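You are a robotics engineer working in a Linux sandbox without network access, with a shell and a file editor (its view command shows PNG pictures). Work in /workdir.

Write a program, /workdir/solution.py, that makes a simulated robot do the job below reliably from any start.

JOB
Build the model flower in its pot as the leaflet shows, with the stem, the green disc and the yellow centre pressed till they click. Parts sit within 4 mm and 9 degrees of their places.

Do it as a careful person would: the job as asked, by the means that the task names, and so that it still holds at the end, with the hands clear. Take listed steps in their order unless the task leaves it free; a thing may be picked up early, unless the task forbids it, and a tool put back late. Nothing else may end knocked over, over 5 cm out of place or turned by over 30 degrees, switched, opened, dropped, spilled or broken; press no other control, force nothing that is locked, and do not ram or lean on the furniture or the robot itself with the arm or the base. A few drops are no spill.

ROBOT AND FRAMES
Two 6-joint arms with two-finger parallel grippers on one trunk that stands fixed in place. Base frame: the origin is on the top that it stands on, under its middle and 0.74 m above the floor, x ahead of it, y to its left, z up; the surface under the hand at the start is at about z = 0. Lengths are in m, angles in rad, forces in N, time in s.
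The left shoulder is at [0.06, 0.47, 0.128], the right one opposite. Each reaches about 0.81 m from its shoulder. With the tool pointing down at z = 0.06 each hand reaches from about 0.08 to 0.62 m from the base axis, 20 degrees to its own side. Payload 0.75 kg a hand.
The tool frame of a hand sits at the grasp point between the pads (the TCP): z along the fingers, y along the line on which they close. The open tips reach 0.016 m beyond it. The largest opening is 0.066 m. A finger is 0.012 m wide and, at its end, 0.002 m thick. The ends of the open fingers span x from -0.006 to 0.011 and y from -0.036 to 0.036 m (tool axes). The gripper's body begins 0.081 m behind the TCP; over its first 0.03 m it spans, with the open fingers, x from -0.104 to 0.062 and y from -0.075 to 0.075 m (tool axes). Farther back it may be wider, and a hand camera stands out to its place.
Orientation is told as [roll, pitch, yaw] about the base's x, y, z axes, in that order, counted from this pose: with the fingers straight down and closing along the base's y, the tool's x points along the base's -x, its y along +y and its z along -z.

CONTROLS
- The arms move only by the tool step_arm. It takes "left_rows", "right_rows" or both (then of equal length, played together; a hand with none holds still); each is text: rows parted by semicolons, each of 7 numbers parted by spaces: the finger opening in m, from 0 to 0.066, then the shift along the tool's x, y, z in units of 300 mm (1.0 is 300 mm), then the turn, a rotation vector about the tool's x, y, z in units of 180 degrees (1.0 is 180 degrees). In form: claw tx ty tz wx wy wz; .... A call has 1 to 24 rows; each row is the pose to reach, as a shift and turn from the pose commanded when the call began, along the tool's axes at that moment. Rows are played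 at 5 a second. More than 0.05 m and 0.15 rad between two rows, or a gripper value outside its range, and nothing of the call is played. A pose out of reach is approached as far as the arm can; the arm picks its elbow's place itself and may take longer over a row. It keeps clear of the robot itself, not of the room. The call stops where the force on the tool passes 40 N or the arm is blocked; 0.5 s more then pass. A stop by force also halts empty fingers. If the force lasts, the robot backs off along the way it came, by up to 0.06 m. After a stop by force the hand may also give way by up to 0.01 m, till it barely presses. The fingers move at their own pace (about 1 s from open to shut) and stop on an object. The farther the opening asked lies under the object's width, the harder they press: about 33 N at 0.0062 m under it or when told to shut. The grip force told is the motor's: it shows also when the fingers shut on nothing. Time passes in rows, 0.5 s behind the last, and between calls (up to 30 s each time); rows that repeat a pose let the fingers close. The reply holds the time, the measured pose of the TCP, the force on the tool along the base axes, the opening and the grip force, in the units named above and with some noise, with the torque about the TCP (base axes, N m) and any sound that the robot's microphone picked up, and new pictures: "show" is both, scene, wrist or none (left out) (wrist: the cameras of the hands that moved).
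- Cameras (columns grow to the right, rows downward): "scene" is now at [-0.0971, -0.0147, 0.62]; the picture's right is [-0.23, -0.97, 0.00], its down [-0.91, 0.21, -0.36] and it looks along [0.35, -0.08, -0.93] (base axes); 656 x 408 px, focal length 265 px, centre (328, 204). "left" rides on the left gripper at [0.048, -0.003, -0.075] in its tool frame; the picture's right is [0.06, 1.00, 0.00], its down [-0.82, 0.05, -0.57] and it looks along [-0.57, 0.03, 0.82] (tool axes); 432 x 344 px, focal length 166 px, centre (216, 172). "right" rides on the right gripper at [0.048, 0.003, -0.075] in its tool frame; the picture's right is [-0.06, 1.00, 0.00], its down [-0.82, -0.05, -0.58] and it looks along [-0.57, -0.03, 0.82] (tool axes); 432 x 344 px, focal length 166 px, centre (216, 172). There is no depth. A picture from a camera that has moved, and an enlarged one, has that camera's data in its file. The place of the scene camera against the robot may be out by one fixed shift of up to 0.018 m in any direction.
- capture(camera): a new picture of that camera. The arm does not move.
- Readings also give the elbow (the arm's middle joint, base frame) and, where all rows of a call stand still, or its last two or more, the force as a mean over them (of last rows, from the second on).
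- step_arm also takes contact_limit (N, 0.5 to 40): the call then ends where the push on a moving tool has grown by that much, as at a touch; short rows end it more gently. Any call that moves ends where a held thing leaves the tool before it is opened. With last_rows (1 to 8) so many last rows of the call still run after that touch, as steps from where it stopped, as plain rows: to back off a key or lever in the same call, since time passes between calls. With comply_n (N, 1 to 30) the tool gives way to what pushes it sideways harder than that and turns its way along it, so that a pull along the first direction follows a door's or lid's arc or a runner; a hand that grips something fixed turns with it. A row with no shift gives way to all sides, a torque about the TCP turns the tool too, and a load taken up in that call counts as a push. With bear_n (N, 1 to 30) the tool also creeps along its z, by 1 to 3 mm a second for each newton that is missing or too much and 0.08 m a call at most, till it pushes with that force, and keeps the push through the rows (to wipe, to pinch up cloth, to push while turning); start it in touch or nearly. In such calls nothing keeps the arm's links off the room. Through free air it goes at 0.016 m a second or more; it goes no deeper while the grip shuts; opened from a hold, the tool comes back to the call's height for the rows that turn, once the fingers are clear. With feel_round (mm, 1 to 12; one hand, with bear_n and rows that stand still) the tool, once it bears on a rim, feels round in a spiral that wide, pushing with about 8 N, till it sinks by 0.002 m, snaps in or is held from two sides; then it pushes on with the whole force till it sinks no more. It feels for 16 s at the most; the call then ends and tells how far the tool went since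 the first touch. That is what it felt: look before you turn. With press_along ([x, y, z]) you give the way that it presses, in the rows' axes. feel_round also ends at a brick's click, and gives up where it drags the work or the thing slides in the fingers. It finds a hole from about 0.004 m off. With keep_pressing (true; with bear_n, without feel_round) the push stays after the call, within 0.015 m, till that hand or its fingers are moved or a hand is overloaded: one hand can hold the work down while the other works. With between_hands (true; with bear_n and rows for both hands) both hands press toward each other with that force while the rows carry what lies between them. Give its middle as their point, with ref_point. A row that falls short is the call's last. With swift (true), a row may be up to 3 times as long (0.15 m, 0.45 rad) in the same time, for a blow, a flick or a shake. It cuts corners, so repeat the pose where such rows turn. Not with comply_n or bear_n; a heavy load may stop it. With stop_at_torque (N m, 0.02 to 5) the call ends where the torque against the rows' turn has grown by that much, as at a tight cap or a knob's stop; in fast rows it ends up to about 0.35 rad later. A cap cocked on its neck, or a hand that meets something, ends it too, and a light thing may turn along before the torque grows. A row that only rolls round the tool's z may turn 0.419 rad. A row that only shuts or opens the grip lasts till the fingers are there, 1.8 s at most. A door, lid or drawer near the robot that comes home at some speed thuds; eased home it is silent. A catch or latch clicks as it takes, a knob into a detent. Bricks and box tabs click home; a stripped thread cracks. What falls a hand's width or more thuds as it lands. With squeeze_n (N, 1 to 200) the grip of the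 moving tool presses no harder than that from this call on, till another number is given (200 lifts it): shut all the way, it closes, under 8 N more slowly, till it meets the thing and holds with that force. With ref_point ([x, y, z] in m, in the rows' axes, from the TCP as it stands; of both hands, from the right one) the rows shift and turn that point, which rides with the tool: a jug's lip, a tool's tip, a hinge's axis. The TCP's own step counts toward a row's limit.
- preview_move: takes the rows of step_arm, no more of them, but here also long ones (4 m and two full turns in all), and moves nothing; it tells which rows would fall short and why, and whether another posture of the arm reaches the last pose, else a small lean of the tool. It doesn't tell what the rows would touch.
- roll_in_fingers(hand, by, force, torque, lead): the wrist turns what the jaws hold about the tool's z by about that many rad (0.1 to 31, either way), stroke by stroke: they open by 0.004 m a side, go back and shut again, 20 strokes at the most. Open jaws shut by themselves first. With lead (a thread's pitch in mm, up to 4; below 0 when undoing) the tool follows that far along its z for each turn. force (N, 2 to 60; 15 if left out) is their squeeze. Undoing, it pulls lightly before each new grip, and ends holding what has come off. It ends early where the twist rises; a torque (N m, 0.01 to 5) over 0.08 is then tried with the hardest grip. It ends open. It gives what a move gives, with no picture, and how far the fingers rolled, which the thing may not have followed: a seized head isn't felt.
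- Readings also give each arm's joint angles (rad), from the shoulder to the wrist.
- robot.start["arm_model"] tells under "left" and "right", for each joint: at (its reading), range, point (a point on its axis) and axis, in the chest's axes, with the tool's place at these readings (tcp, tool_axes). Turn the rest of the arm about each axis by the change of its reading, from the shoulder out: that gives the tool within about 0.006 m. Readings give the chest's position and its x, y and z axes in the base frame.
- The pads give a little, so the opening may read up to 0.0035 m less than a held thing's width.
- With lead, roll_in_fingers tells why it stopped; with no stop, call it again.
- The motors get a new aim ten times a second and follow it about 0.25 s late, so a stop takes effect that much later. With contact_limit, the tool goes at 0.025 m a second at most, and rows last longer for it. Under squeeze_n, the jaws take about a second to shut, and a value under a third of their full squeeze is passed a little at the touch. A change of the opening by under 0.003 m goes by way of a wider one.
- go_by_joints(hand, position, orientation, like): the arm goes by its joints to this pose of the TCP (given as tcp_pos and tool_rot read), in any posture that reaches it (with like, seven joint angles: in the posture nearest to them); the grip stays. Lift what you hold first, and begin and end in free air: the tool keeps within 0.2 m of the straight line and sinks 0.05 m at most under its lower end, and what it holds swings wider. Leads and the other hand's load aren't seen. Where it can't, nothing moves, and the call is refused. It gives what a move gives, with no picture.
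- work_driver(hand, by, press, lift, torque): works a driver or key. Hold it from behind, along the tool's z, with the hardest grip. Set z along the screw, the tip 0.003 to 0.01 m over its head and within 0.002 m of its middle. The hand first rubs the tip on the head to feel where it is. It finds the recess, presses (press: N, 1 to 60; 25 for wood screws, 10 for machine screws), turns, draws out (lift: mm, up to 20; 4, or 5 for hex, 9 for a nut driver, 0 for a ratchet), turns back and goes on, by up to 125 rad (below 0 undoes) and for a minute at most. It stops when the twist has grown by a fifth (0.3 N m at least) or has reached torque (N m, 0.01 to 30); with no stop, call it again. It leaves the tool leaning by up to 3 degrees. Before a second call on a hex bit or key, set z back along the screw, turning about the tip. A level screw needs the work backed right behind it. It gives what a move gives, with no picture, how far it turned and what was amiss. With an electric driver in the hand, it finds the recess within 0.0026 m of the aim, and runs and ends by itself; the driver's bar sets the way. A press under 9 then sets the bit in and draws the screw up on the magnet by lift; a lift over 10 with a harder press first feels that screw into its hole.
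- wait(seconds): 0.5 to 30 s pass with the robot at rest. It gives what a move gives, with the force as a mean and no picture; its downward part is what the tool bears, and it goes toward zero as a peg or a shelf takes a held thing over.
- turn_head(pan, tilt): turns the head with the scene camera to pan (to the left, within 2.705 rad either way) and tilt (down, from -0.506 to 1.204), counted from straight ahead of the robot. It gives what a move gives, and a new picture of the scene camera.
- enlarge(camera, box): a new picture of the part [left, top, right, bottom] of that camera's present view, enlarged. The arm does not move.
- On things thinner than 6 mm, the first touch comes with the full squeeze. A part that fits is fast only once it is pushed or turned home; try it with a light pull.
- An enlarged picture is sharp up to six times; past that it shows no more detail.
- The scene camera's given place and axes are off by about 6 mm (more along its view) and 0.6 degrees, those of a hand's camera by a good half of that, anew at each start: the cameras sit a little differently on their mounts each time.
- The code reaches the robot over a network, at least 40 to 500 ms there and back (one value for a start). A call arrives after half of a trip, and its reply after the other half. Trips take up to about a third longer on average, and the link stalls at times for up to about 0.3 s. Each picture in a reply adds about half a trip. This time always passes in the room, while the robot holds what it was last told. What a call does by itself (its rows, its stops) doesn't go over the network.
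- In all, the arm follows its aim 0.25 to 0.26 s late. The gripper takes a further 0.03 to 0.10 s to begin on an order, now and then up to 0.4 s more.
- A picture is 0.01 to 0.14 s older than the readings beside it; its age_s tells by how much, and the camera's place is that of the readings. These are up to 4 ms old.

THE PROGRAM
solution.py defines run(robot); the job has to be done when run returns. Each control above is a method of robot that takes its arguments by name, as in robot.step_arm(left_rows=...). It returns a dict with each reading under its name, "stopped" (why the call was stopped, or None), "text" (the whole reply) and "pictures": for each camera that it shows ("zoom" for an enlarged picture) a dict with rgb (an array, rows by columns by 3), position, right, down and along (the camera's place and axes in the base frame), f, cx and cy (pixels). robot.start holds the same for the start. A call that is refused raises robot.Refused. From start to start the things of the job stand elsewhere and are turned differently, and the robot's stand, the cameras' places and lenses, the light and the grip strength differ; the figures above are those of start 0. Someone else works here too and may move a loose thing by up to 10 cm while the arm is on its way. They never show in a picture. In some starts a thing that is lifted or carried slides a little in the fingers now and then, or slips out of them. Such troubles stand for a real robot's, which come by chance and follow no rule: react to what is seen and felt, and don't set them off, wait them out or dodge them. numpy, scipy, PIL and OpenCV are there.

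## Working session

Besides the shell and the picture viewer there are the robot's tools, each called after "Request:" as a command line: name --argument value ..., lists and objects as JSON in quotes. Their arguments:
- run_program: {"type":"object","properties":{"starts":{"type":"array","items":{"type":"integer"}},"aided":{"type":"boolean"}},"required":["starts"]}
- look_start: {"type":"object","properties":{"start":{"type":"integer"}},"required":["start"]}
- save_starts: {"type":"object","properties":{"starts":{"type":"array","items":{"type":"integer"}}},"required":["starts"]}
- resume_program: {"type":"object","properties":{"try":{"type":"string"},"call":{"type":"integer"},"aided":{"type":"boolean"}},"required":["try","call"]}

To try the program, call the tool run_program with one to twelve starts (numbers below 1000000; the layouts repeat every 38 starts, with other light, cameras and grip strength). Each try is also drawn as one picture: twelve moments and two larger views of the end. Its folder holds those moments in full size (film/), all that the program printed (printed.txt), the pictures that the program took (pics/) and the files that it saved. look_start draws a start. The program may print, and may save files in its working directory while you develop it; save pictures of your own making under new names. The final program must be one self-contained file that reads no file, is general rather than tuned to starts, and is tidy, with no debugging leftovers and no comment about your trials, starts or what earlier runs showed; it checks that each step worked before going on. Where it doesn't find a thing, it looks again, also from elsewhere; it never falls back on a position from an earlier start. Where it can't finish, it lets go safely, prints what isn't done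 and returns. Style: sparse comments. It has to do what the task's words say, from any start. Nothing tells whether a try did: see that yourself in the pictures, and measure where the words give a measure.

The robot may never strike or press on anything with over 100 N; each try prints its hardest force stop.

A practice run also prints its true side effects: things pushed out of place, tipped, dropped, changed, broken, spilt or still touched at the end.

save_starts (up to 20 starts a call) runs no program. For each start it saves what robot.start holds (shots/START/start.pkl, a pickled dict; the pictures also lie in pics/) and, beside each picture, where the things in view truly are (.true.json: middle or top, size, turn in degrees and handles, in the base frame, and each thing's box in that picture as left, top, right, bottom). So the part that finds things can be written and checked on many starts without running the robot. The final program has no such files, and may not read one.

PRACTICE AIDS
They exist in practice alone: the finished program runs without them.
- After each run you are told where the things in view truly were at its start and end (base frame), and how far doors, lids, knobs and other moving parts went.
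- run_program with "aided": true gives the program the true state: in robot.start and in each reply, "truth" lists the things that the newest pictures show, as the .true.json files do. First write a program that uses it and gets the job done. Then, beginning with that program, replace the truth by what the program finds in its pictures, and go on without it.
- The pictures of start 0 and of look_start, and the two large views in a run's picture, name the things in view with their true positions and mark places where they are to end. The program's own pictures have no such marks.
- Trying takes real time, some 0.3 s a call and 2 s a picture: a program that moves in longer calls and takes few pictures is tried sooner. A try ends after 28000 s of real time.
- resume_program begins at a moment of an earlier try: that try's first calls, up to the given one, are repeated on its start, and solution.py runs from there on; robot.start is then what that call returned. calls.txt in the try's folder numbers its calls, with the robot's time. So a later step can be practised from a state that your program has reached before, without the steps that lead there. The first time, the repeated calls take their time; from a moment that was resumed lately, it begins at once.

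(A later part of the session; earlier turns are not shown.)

View /workdir/runs/045_start5007/film.png

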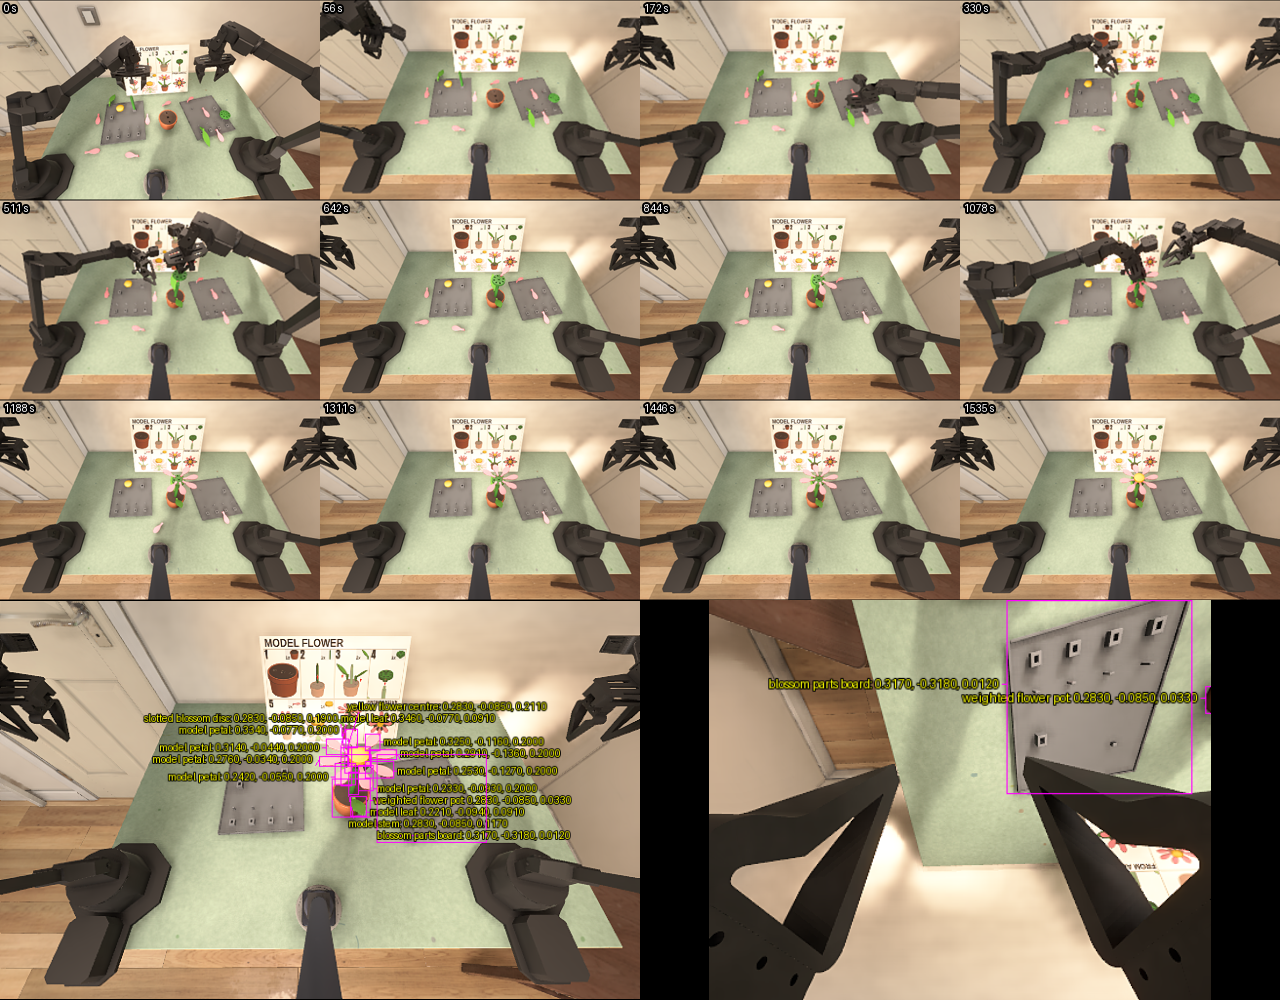

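View /workdir/runs/045_start5000/film.png

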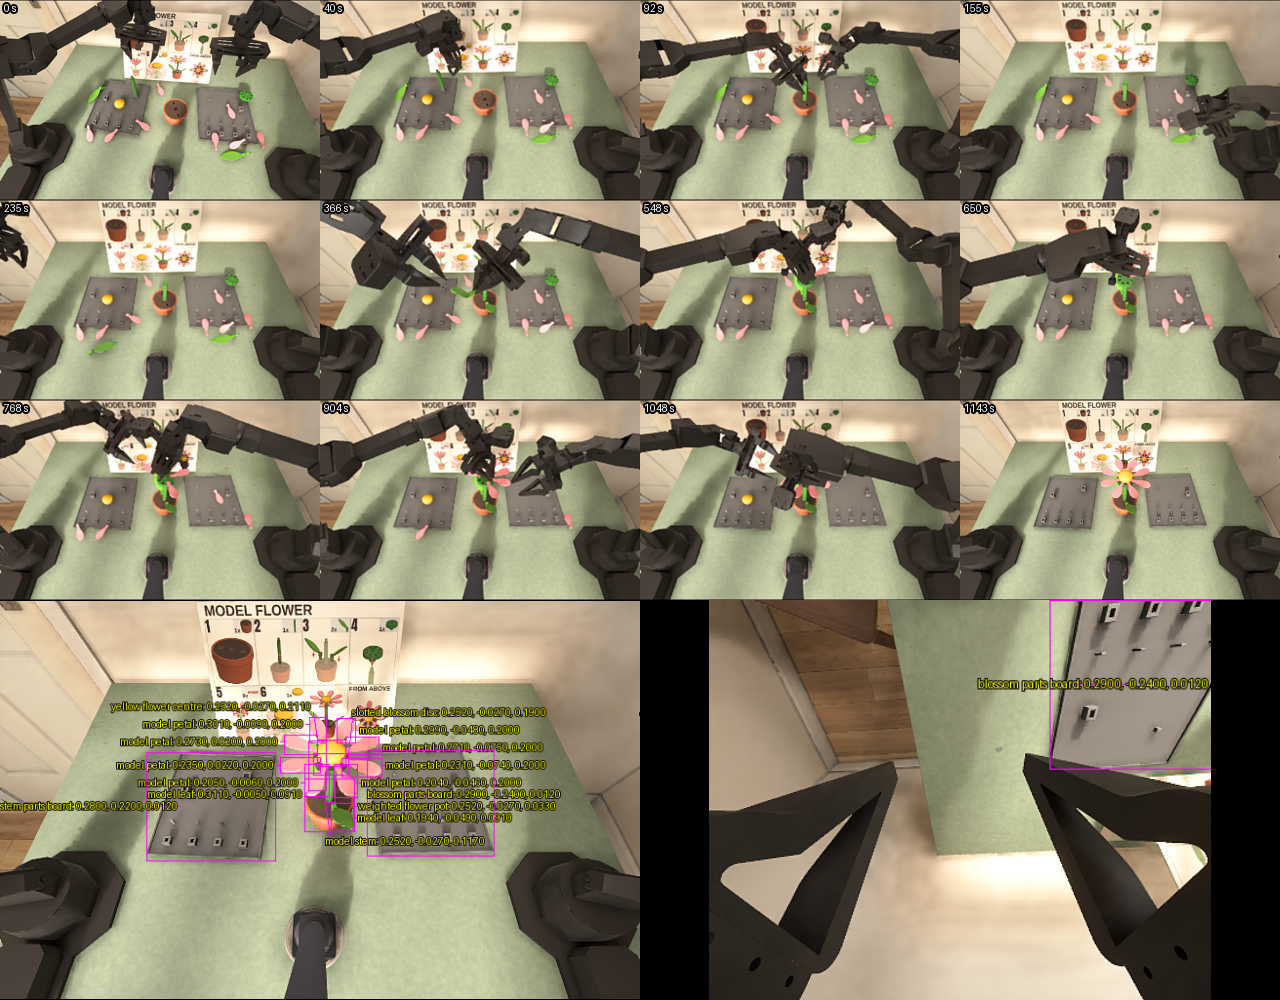

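```bash
cd /workdir && grep -n -i "click" solution.py; echo; grep -n "#" solution.py | cut -c1-160; echo; cat src/i_job.py | sed -n 1,420p
```

```text
268:CLICKING = (STEM, DISC, CENTRE)
1284:        return part.shape in CLICKING or shown < 0.25 or tinted > 0.5 or self.rooted(part)
1671:        self.clicks, self.doubts, self.step, self.failures = 0, [], None, 0
1676:        self.clicks = max(self.clicks + sounds.count('snap') + sounds.count('click') - sounds.count('pop'), 0)
1680:    def clicked(self, part):
1681:        """Whether the part and those under it have all clicked, and none has popped out again."""
1682:        return part.shape in CLICKING[:self.clicks]
1739:        doubtful = bench.proud + [part for part in bench.built if part.shape in CLICKING][-1:]
1740:        bench.proud = [part for part in bench.built if part in doubtful and not self.clicked(part)]
1869:        if part.shape not in CLICKING:
1885:        if down and (part.shape not in CLICKING or self.presses[part] > 2):
1887:            if part.shape in CLICKING:
1888:                self.clicks = CLICKING.index(part.shape) + 1
1889:                print('The %s is pressed down, but no click was heard.' % NAMES[part.shape])
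2007:        self.clicks = min(self.clicks, sum(node.shape in CLICKING for node in self.bench.built))
2011:        if not self.clicked(part):
2033:            if self.clicked(part) or self.watch(arm, seat)[2, 3] < entry - PECK:
2044:        arm.push(over(seat, part, height), 9 if part.shape in CLICKING else 2)
2045:        if not self.clicked(part) and self.watch(arm, seat)[2, 3] > ENTRY[part.shape] - 3.5 * MM:
2054:        if not self.clicked(part):
2085:        for force in (6, 11, 16) if part.shape in CLICKING else (5,):
2088:            if self.clicked(part):

24:# ---------------------------------------------------------------- poses
89:# ---------------------------------------------------------------- arm kinematics
157:# ---------------------------------------------------------------- shapes
236:# ---------------------------------------------------------------- the kit and the robot (sizes in mm)
260:# What each part goes into, and its places there.
266:# How far above its place a part begins to enter.
269:# The ways a part can lie, as (roll, pitch); the usual one comes first.
304:# The arms refuse to come closer to the robot itself than this.
311:# ---------------------------------------------------------------- pictures
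507:# ---------------------------------------------------------------- fitting shapes to pictures
636:                    # All edges of a set may be off by one common fraction of a pixel.
700:# ---------------------------------------------------------------- one arm
905:# ---------------------------------------------------------------- keeping clear
1029:# ---------------------------------------------------------------- finding things
1110:        # Proud parts are those built ones that are not known to be right down in their seats.
1347:# ---------------------------------------------------------------- ways to hold the parts
1422:# Where each part is pressed.
1517:            # The hidden socket may lie an eighth of a turn further round.
1649:# ---------------------------------------------------------------- the job
1651:# Height of the mouth above the seat, and the elevation from which the other hand watches it.
1694:    # ------------------------------------------------------------ moving
1724:    # ------------------------------------------------------------ looking
1892:    # ------------------------------------------------------------ handling
1917:        # An odd width means a twisted part, or a board's rim caught with it; that is borne only as a last resort.
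2092:    # ------------------------------------------------------------ deciding
2107:        # What lies by the pot is harder to get at once the flower spreads over it.



# ---------------------------------------------------------------- the job

# Height of the mouth above the seat, and the elevation from which the other hand watches it.
MOUTH = {STEM: (0, 28), LEAF: (0, 28), DISC: (-0.023, 5), PETAL: (0, 28), CENTRE: (0.004, 10)}
PECK = 2.5 * MM
SLIPS = (EY, 12), (EY, 28), (EX, 20), (EY, 50), (EX, 45), (EY, 75), (EX, 80)


def over(seat, part, height, aside=(0, 0)):
    """The tool pose that holds the part above its seat."""
    return seat.world @ shift(*aside, height) @ inv(part.T)


def foot_of(part, seat):
    return apply(inv(seat.world) @ part.world, EZ * part.shape.low[2])[:2]


class Job:
    def __init__(self, robot):
        self.rng = np.random.default_rng(0)
        self.arms = {hand: Arm(robot, hand, self.heard) for hand in HANDS}
        self.bench = Bench(robot, list(self.arms.values()))
        self.clicks, self.doubts, self.step, self.failures = 0, [], None, 0
        self.presses = collections.Counter()

    def heard(self, reply):
        sounds = ' '.join(line for line in reply['text'].splitlines() if line.startswith('heard'))
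        self.clicks = max(self.clicks + sounds.count('snap') + sounds.count('click') - sounds.count('pop'), 0)
        for arm in self.arms.values():
            arm.note(reply)

    def clicked(self, part):
        """Whether the part and those under it have all clicked, and none has popped out again."""
        return part.shape in CLICKING[:self.clicks]

    def other(self, arm):
        return self.arms[OTHER[arm.hand]]

    def space(self, arm, more=()):
        other = self.other(arm)
        return Space(arm, self.bench.things + other.body + other.load + list(more), self.bench.wall)

    def sights(self, views, nodes):
        return [Sight(view, node, self.bench.blockers + self.bench.limbs) for view in views for node in nodes]

    # ------------------------------------------------------------ moving

    def go(self, arm, T):
        q = ik(arm.hand, T, 0.02)
        if q is None:
            raise Trouble('%s arm cannot reach' % arm.hand)
        arm.forget()
        arm.travel(self.space(arm).route(q, self.rng))

    def park(self, arm):
        T = pose(DOWN, (0.28, 0.52 * SIDE[arm.hand], 0.28))
        if max(gap(arm.read, T)) > 0.05:
            self.go(arm, T)

    def post(self, arm, marks, blockers, elevation, distances, avoid, ghosts=()):
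        """Bring the hand's camera to where it sees the marks."""
        arm.claw = FULL_OPEN
        options = self.space(arm, ghosts).lookouts(marks, blockers, elevation, distances, avoid, self.whim)
        for q in itertools.islice(options, 4):
            try:
                route = self.space(arm).route(q, self.rng)
            except Trouble:
                continue
            arm.forget()
            return arm.travel(route)
        raise Trouble('no place for the %s hand to look from' % arm.hand)

    def whim(self):
        return self.rng.uniform(0, min(self.failures + len(self.doubts), 4))

    # ------------------------------------------------------------ looking

    def from_above(self):
        """The table as each hand's camera in turn sees it from high up."""
        for arm in self.arms.values():
            self.go(arm, pose(DOWN, (0.14, 0.17 * SIDE[arm.hand], 0.29)))
            top = arm.overview().overhead()
            self.park(arm)
            yield top

    def take_stock(self):
        bench = self.bench
        for arm in sorted(bench.arms, key=lambda arm: -SIDE[arm.hand] * arm.read[1, 3]):
            self.park(arm)
        bench.survey(self.from_above())
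        doubtful = bench.proud + [part for part in bench.built if part.shape in CLICKING][-1:]
        bench.proud = [part for part in bench.built if part in doubtful and not self.clicked(part)]

    def search(self, shape):
        """Look with the hands' cameras where the scene camera may have missed a part."""
        bench = self.bench
        x, y, _ = bench.pot.middle
        places = [(x + 0.09, y), (x, y), (0.55, 0.3), (0.55, -0.3), (0.3, 0.3), (0.3, -0.3), (0.02, 0.2), (0.02, -0.2)]
        for (x, y), arm in itertools.product(places, self.arms.values()):
            if y * SIDE[arm.hand] < -0.15:
                continue
            try:
                self.post(arm, box(-20, 20, -20, 20, 10, 30) * MM + (x, y, 0), bench.blockers, 50, (0.24, 0.3), [EX])
            except Trouble:
                continue
            view = arm.overview()
            lock_on([(view, [bench.pot] + bench.boards + bench.built + bench.loose, arm.fingers)], arm.tool,
                    bench.blockers + arm.fingers, 0.03, arm.trust())
            bench.discover(view, arm.look, arm.fingers)
            self.park(arm)
            if any(part.shape is shape for part in bench.loose):
                return
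        raise Trouble('cannot find a %s' % NAMES[shape])

    def inspect(self, part):
        """Look at a loose part from two sides to learn just how it lies."""
        bench, shots = self.bench, []
        scene = bench.look(part.middle, part.shape.radius + 0.035)
        avoid = [unit(bench.scene.eye.world[:3, 3] - part.middle)]
        if part.shape in (PETAL, LEAF):
            avoid.append(unit(part.world[:3, 0] * [1, 1, 0]))
        marks = apply(part.world, part.shape.dots[::len(part.shape.dots) // 20]) + EZ * 0.003
        for arm in sorted(self.arms.values(), key=lambda arm: -SIDE[arm.hand] * part.middle[1]):
            while len(shots) < 2:
                try:
                    self.post(arm, marks, [node for node in bench.blockers if node is not part], 45, (0.16, 0.2), avoid)
                except Trouble:
                    self.park(arm)
                    break
                shots.append(arm.snapshot(part.middle, part.shape.radius + 0.04))
                avoid.append(unit(arm.eye.world[:3, 3] - part.middle))
        if not shots or bench.pin_down(part, scene, shots) < 0.36:
            bench.loose = [n for n in bench.loose if norm(n.middle - marks.mean(0)) > 0.08 and n is not part]
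            raise Trouble('the %s is not where it was' % NAMES[part.shape])

    def refit(self, sights, free, arms, reaches):
        """Fit the free nodes together with the arms' tools, which stay near their readings."""
        pot = self.bench.pot
        prior = {pot: upright(pot.T[:3, 3] * [1, 1, 0], yaw_of(pot.T)), **{arm.tool: arm.read for arm in arms}}
        fit(sights, {**free, **{arm.tool: arm.trust() for arm in arms}}, reaches, prior)
        for arm in arms:
            arm.adopt()

    def aim(self, arm, part, first=False):
        """Learn where the tool is against the part that it approaches."""
        bench = self.bench
        view = arm.look(part.middle, part.shape.radius + (0.03 if first else 0.01))
        nodes = [part] + [node for node in bench.built + [bench.pot] if part in bench.built and node is not part]
        sights = self.sights([view], nodes)
        if first:
            lock_on([(view, nodes, arm.fingers)], arm.tool, bench.blockers + bench.limbs, 0.03, 0.5 * arm.trust())
        weights = slack(2, 3) if part is self.other(arm).held else slack(1, 0.4)
        self.refit(sights, {part: weights}, [arm], (10, 6, 4, 3))
        if tally(sights) < 0.4:
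            raise Trouble('the %s is not where it was' % NAMES[part.shape])

    def find_load(self, arm, views=None):
        """See how the part sits in the fingers; gives whether that was made out."""
        part = arm.held
        if arm.opening < 0.8 * MM:
            raise Trouble('the %s slipped out' % NAMES[part.shape])
        views = views or [eye.look(part.middle, part.shape.radius + 0.02) for eye in (arm, self.bench)]
        sights = self.sights(views, [part])
        unknown = best = 0.33, part.T, arm.tool.T
        for axis, angle in [(EY, 0)] + [(axis, s * angle) for axis, angle in SLIPS for s in (1, -1)]:
            part.T, arm.tool.T = pose(p=TIP) @ turn(axis, angle * DEG) @ pose(p=-TIP) @ unknown[1], unknown[2]
            self.refit(sights, {part: slack(3, 4)}, [arm], (24, 14, 8, 5, 3))
            best = max(best, (tally(sights) - abs(angle) ** 0.5 / 60, part.T, arm.tool.T), key=lambda b: b[0])
            if best[0] > 0.7:
                break
        _, part.T, arm.tool.T = best
        arm.adopt()
        return best is not unknown

    def check_load(self, arm):
        name = NAMES[arm.held.shape]
        if not self.find_load(arm):
            self.lay_aside(arm)
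            raise Trouble('the %s sat badly in the fingers' % name)

    def views_of(self, arm, part, point, radius):
        both = norm(part.middle - point) / 2 + max(part.shape.radius, 0.04)
        return [self.other(arm).look(point, radius), self.bench.look(point, radius),
                arm.look((part.middle + point) / 2, both)]

    def adjust(self, views, part, seat, weights):
        """Fit the part, the flower and the hands to all the pictures; gives for each whether it bears that out."""
        pot = self.bench.pot
        landmarks = [node for node in self.bench.built if node.shape is not LEAF and node is not part] + [pot]
        own, marks = self.sights(views, [part]), [self.sights([view], landmarks) for view in views]
        free = {seat.parent: slack([0.3, 0.3, 1], [0.3, 0.3, 1]), pot: slack([1.5, 1.5, 0.7], [0.3, 0.3, 1]),
                part: weights, **{node: slack(0.3, 1) for node in landmarks if node.shape is PETAL}}
        self.refit(own + sum(marks, []), free, self.bench.arms, (16, 10, 6, 4, 3))
        seen = tally(own) > 0.4 and max(sight.score() for sight in own[:2]) > 0.4
        return [seen and (tally(group) > 0.3 or edge_count(group) < 40) for group in marks]

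    def watch(self, arm, seat, afresh=False):
        """Where the held part is against its seat, from the other hand's, the scene and its own camera."""
        def agreed():
            return all(self.adjust(views, part, seat, slack(2, 3))[::2])

        part, other, bench = arm.held, self.other(arm), self.bench
        point = seat.world[:3, 3] + EZ * (MOUTH[part.shape][0] + (0.025 if afresh else 0.01))
        views = self.views_of(arm, part, point, 0.1 if afresh else 0.06)
        if not afresh:
            return inv(seat.world) @ part.world if agreed() else self.watch(arm, seat, True)
        blockers, flower, hand = bench.blockers + bench.limbs, bench.built[::-1] + [bench.pot], arm.fingers + [part]
        alike = [node for node in bench.built + bench.loose if node.shape.tint == part.shape.tint]
        fit(self.sights(views[2:], [part]), {part: slack(3, 2)}, (20, 12, 6, 3))
        lock_on([(views[0], flower, other.fingers + hand)], other.tool, blockers, 0.035, 0.5 * other.trust())
        lock_on([(view, [part], arm.fingers + alike) for view in views[:2]] + [(views[2], flower, hand)],
                arm.tool, blockers, 0.02, 0.5 * arm.trust())
        if not (agreed() or self.find_load(arm, views) and agreed()):
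            raise Trouble('cannot see the %s over its place' % NAMES[part.shape])
        return inv(seat.world) @ part.world

    def face(self, arm, part, seat, ghosts=((),)):
        """Bring the hand's camera to where it sees into the seat from the side, past the other arm's ghosts."""
        mouth, elevation = MOUTH[part.shape]
        avoid = [unit(self.bench.scene.eye.world[:3, 3] - seat.world[:3, 3])]
        if part.shape not in CLICKING:
            avoid.append(0.8 * seat.world[:3, 0])
        blockers = [n for n in self.bench.built if n is not part and (n.shape in (LEAF, PETAL) or part.shape is LEAF)]
        self.post(arm, apply(seat.world, box(-4, 4, -4, 4, 2, 8) * MM + EZ * mouth), [*ghosts[0], *blockers],
                  elevation, (0.19, 0.25), avoid, [node for ghost in ghosts for node in ghost])

    def sits(self, views, part, seat):
        """Whether a part that was let go is seen in its seat; if it is right down it is no longer proud."""
        part.T = seat.T @ shift(z=1.5 * MM)
        seen = self.adjust(views, part, seat, slack(3, 5))[0]
        D = inv(seat.world) @ part.world
        if not seen or norm(D[:2, 3]) > 5 * MM or D[2, 3] > ENTRY[part.shape] - 2 * MM:
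            part.T = seat.T.copy()
            return False
        leeway = 1 + 0.25 * self.presses[part]
        down = D[2, 3] < 2.2 * MM * leeway and tilt_of(D) < 8.5 * DEG * leeway
        if down and (part.shape not in CLICKING or self.presses[part] > 2):
            self.bench.proud.remove(part)
            if part.shape in CLICKING:
                self.clicks = CLICKING.index(part.shape) + 1
                print('The %s is pressed down, but no click was heard.' % NAMES[part.shape])
        return True

    # ------------------------------------------------------------ handling

    def take(self, arm, part, hold, opening):
        def at(back):
            return part.world @ hold.T @ shift(z=-back)

        def approach(back, step, within=None):
            arm.glide(at(back), step, within)
            self.aim(arm, part)
            return gap(arm.tool.T, at(back))[0]

        arm.claw = opening
        self.go(arm, at(STANDOFF))
        self.aim(arm, part, True)
        arm.way_out = -0.04 * at(0)[:3, 2]
        if approach(0.02, 0.012, 1.4 * MM) > min(2 * MM, (opening - hold.width) / 4):
            approach(0.02, 0.012, MM)
        miss = approach(0, 0.005)
        if 1.2 * MM < miss < 6 * MM:
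            miss = approach(0, 0.005, 0.8 * MM)
        if miss > 6 * MM:
            raise Trouble('the %s hand cannot get at the %s' % (arm.hand, NAMES[part.shape]))
        if miss < 2 * MM and part in self.bench.loose:
            arm.learn()
        arm.grip(0)
        # An odd width means a twisted part, or a board's rim caught with it; that is borne only as a last resort.
        widest = max(hold.width, hold.shut.width)
        odd = not hold.width - 4.5 * MM < arm.opening < widest + 2.2 * MM
        if (odd and self.failures < 5) or not 0.8 * MM < arm.opening < widest + 4 * MM:
            arm.grip(opening)
            raise Trouble('the %s hand missed the %s' % (arm.hand, NAMES[part.shape]))
        arm.way_out = None

    def pick(self, part, step):
        arm = self.arms[step.hold.hand]
        self.park(self.other(arm))
        self.take(arm, part, step.hold, step.where)
        self.bench.loose.remove(part)
        part.attach(arm.tool)
        part.T = inv(step.hold.shut.T) @ step.hold.T @ part.T
        arm.held, arm.hold, arm.way_out = part, step.hold.shut, EZ * LIFT
        arm.glide(shift(z=LIFT) @ arm.tool.T, 0.005)
        arm.way_out = None

    def let_go(self, arm, parent=None):
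        part, arm.way_out = arm.held, -0.04 * arm.tool.T[:3, 2]
        with contextlib.suppress(Trouble):
            arm.glide(arm.tool.T)
        part.attach(parent)
        arm.held = None
        arm.grip(max(freeing(arm.hold), arm.opening + 0.004))
        self.back_off(arm)

    def back_off(self, arm):
        way, arm.way_out = arm.way_out, None
        if way is not None:
            arm.glide(pose(p=way) @ arm.tool.T, 0.006)

    def hand_over(self, giver, step):
        taker, part = self.other(giver), giver.held
        self.park(taker)
        self.go(giver, step.where @ inv(part.T))
        planned = part.T
        self.check_load(giver)
        if max(np.divide(gap(planned, part.T), (7 * MM, 10 * DEG))) > 1:
            raise Trouble('the %s turned in the fingers' % NAMES[part.shape])
        self.take(taker, part, step.hold, min(step.hold.width + 0.015, FULL_OPEN))
        taker.held, taker.hold = part, step.hold
        self.let_go(giver, taker.tool)
        self.park(giver)

    def set_down(self, arm, where):
        part = arm.held
        self.park(self.other(arm))
        self.go(arm, shift(z=0.04) @ where @ inv(part.T))
        self.find_load(arm)
        arm.way_out = EZ * LIFT
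        arm.glide(where @ inv(part.T), 0.005)
        self.bench.loose.append(part)
        self.let_go(arm)

    def find_socket(self, arm):
        """Show the disc's underside to the scene camera to learn how its square socket lies."""
        disc, eye, space, options = arm.held, self.bench.scene.eye.world[:3, 3], self.space(arm), []
        for _ in range(3000):
            p = self.rng.uniform((0.1, -0.05, 0.28), (0.3, 0.25, 0.45)) * [1, SIDE[arm.hand], 1]
            off = self.rng.uniform(-0.6, 0.6, 3) * [1, 1, 0]
            R = Rotation.align_vectors([p - eye], [EZ])[0].as_matrix() @ rot(off) @ rot(EZ * self.rng.uniform(0, 7))
            q = ik(arm.hand, pose(R, p) @ inv(disc.T), 0.1)
            if q is not None:
                options.append((2 * norm(off) + 0.3 * norm(q - arm.q) + 5 * p[2], q))
        for _, q in sorted(options, key=lambda option: option[0]):
            if space.room(q) > 0.025:
                self.go(arm, fk(arm.hand, q))
                break
        view = self.bench.look(disc.middle, 0.06)
        lock_on([(view, [disc], [])], arm.tool, arm.fingers, 0.025, 0.3 * arm.trust())
        sights, before, scores = self.sights([view], [disc]), disc.T, []
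        for angle in (0, np.pi / 4):
            disc.T = before @ turn(EZ, angle)
            fit(sights, {disc: slack(2, 4)}, (6, 4, 3))
            scores.append(sum(m.mean() for m in sights[0].matches()[1:]))
        disc.T = before @ turn(EZ, np.pi / 4 * np.argmax(scores))
        if abs(scores[0] - scores[1]) < 0.15:
            raise Trouble("cannot make out the disc's socket")

    def insert(self, arm, seat):
        part, entry = arm.held, ENTRY[arm.held.shape]
        self.park(self.other(arm))
        self.go(arm, over(seat, part, entry + HOVER))
        poses = over(seat, part, entry + 3 * MM), over(seat, part, 0), over(seat, part, 0) @ shift(z=-0.04)
        joints = [ik(arm.hand, T, 0) for T in poses] + [arm.q]
        self.face(self.other(arm), part, seat, [arm.ghost(q, freeing(arm.hold)) for q in joints if q is not None])
        self.watch(arm, seat, True)
        arm.way_out = EZ * (entry + 0.015)
        self.clicks = min(self.clicks, sum(node.shape in CLICKING for node in self.bench.built))
        self.enter(arm, seat)
        for each in self.arms.values():
            each.learn()
        if not self.clicked(part):
            self.send_home(arm, seat)
        self.leave(arm, seat)

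    def line_up(self, arm, seat):
        part = arm.held
        for _ in range(3):
            arm.glide(over(seat, part, ENTRY[part.shape] + PECK), 0.005, 0.8 * MM)
            D = self.watch(arm, seat)
            if norm(foot_of(part, seat)) < 1.2 * MM and norm(rotvec(D)) < 3 * DEG:
                break

    def enter(self, arm, seat):
        """Set the part lightly on its hole until it sinks in."""
        part, entry, drift = arm.held, ENTRY[arm.held.shape], np.zeros(2)
        for attempt in range(12):
            spot = self.rng.normal(0, 0.1 * MM * attempt, 2) * (attempt % 3 > 0)
            if attempt:
                arm.glide(over(seat, part, entry + PECK, spot - drift), 0.002)
            if attempt % 3 == 0:
                self.line_up(arm, seat)
            arm.push(over(seat, part, entry - PECK, spot - drift), 5)
            if self.clicked(part) or self.watch(arm, seat)[2, 3] < entry - PECK:
                return
            drift += 0.6 * np.clip(foot_of(part, seat) - spot, -1.5 * MM, 1.5 * MM)
        raise Trouble('the %s would not go in' % NAMES[part.shape])

    def send_home(self, arm, seat):
        """Push the part in as far as the fingers may follow it."""
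        part, space = arm.held, self.space(arm)
        for height in np.arange(0, ENTRY[part.shape] - 5 * MM, MM):
            if space.hand_room(over(seat, part, height), arm.opening) > -2 * MM:
                break
        arm.push(over(seat, part, height), 9 if part.shape in CLICKING else 2)
        if not self.clicked(part) and self.watch(arm, seat)[2, 3] > ENTRY[part.shape] - 3.5 * MM:
            raise Trouble('the %s sticks' % NAMES[part.shape])

    def leave(self, arm, seat):
        part = arm.held
        self.bench.built.append(part)
        self.bench.proud.append(part)
        self.let_go(arm, seat.parent)
        part.T = seat.T.copy()
        if not self.clicked(part):
            self.sits(self.views_of(arm, part, part.middle, 0.08), part, seat)

    def secure(self, part):
        """Look again at a part that may stand proud, and press it if it does."""
        bench = self.bench
        seat = Node(min(SEATS[part.shape], key=lambda T: gap(T, part.T)[1]), part.parent)
        arm = min(bench.arms, key=lambda arm: self.whim() - SIDE[arm.hand] * seat.world[1, 0] / 4)
        self.face(arm, part, seat)
        views = [eye.look(part.middle, 0.09) for eye in (arm, bench)]
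        lock_on([(views[0], bench.built[::-1] + [bench.pot], arm.fingers)], arm.tool, bench.blockers + bench.limbs,
                0.035, 0.5 * arm.trust())
        if not self.sits(views, part, seat):
```

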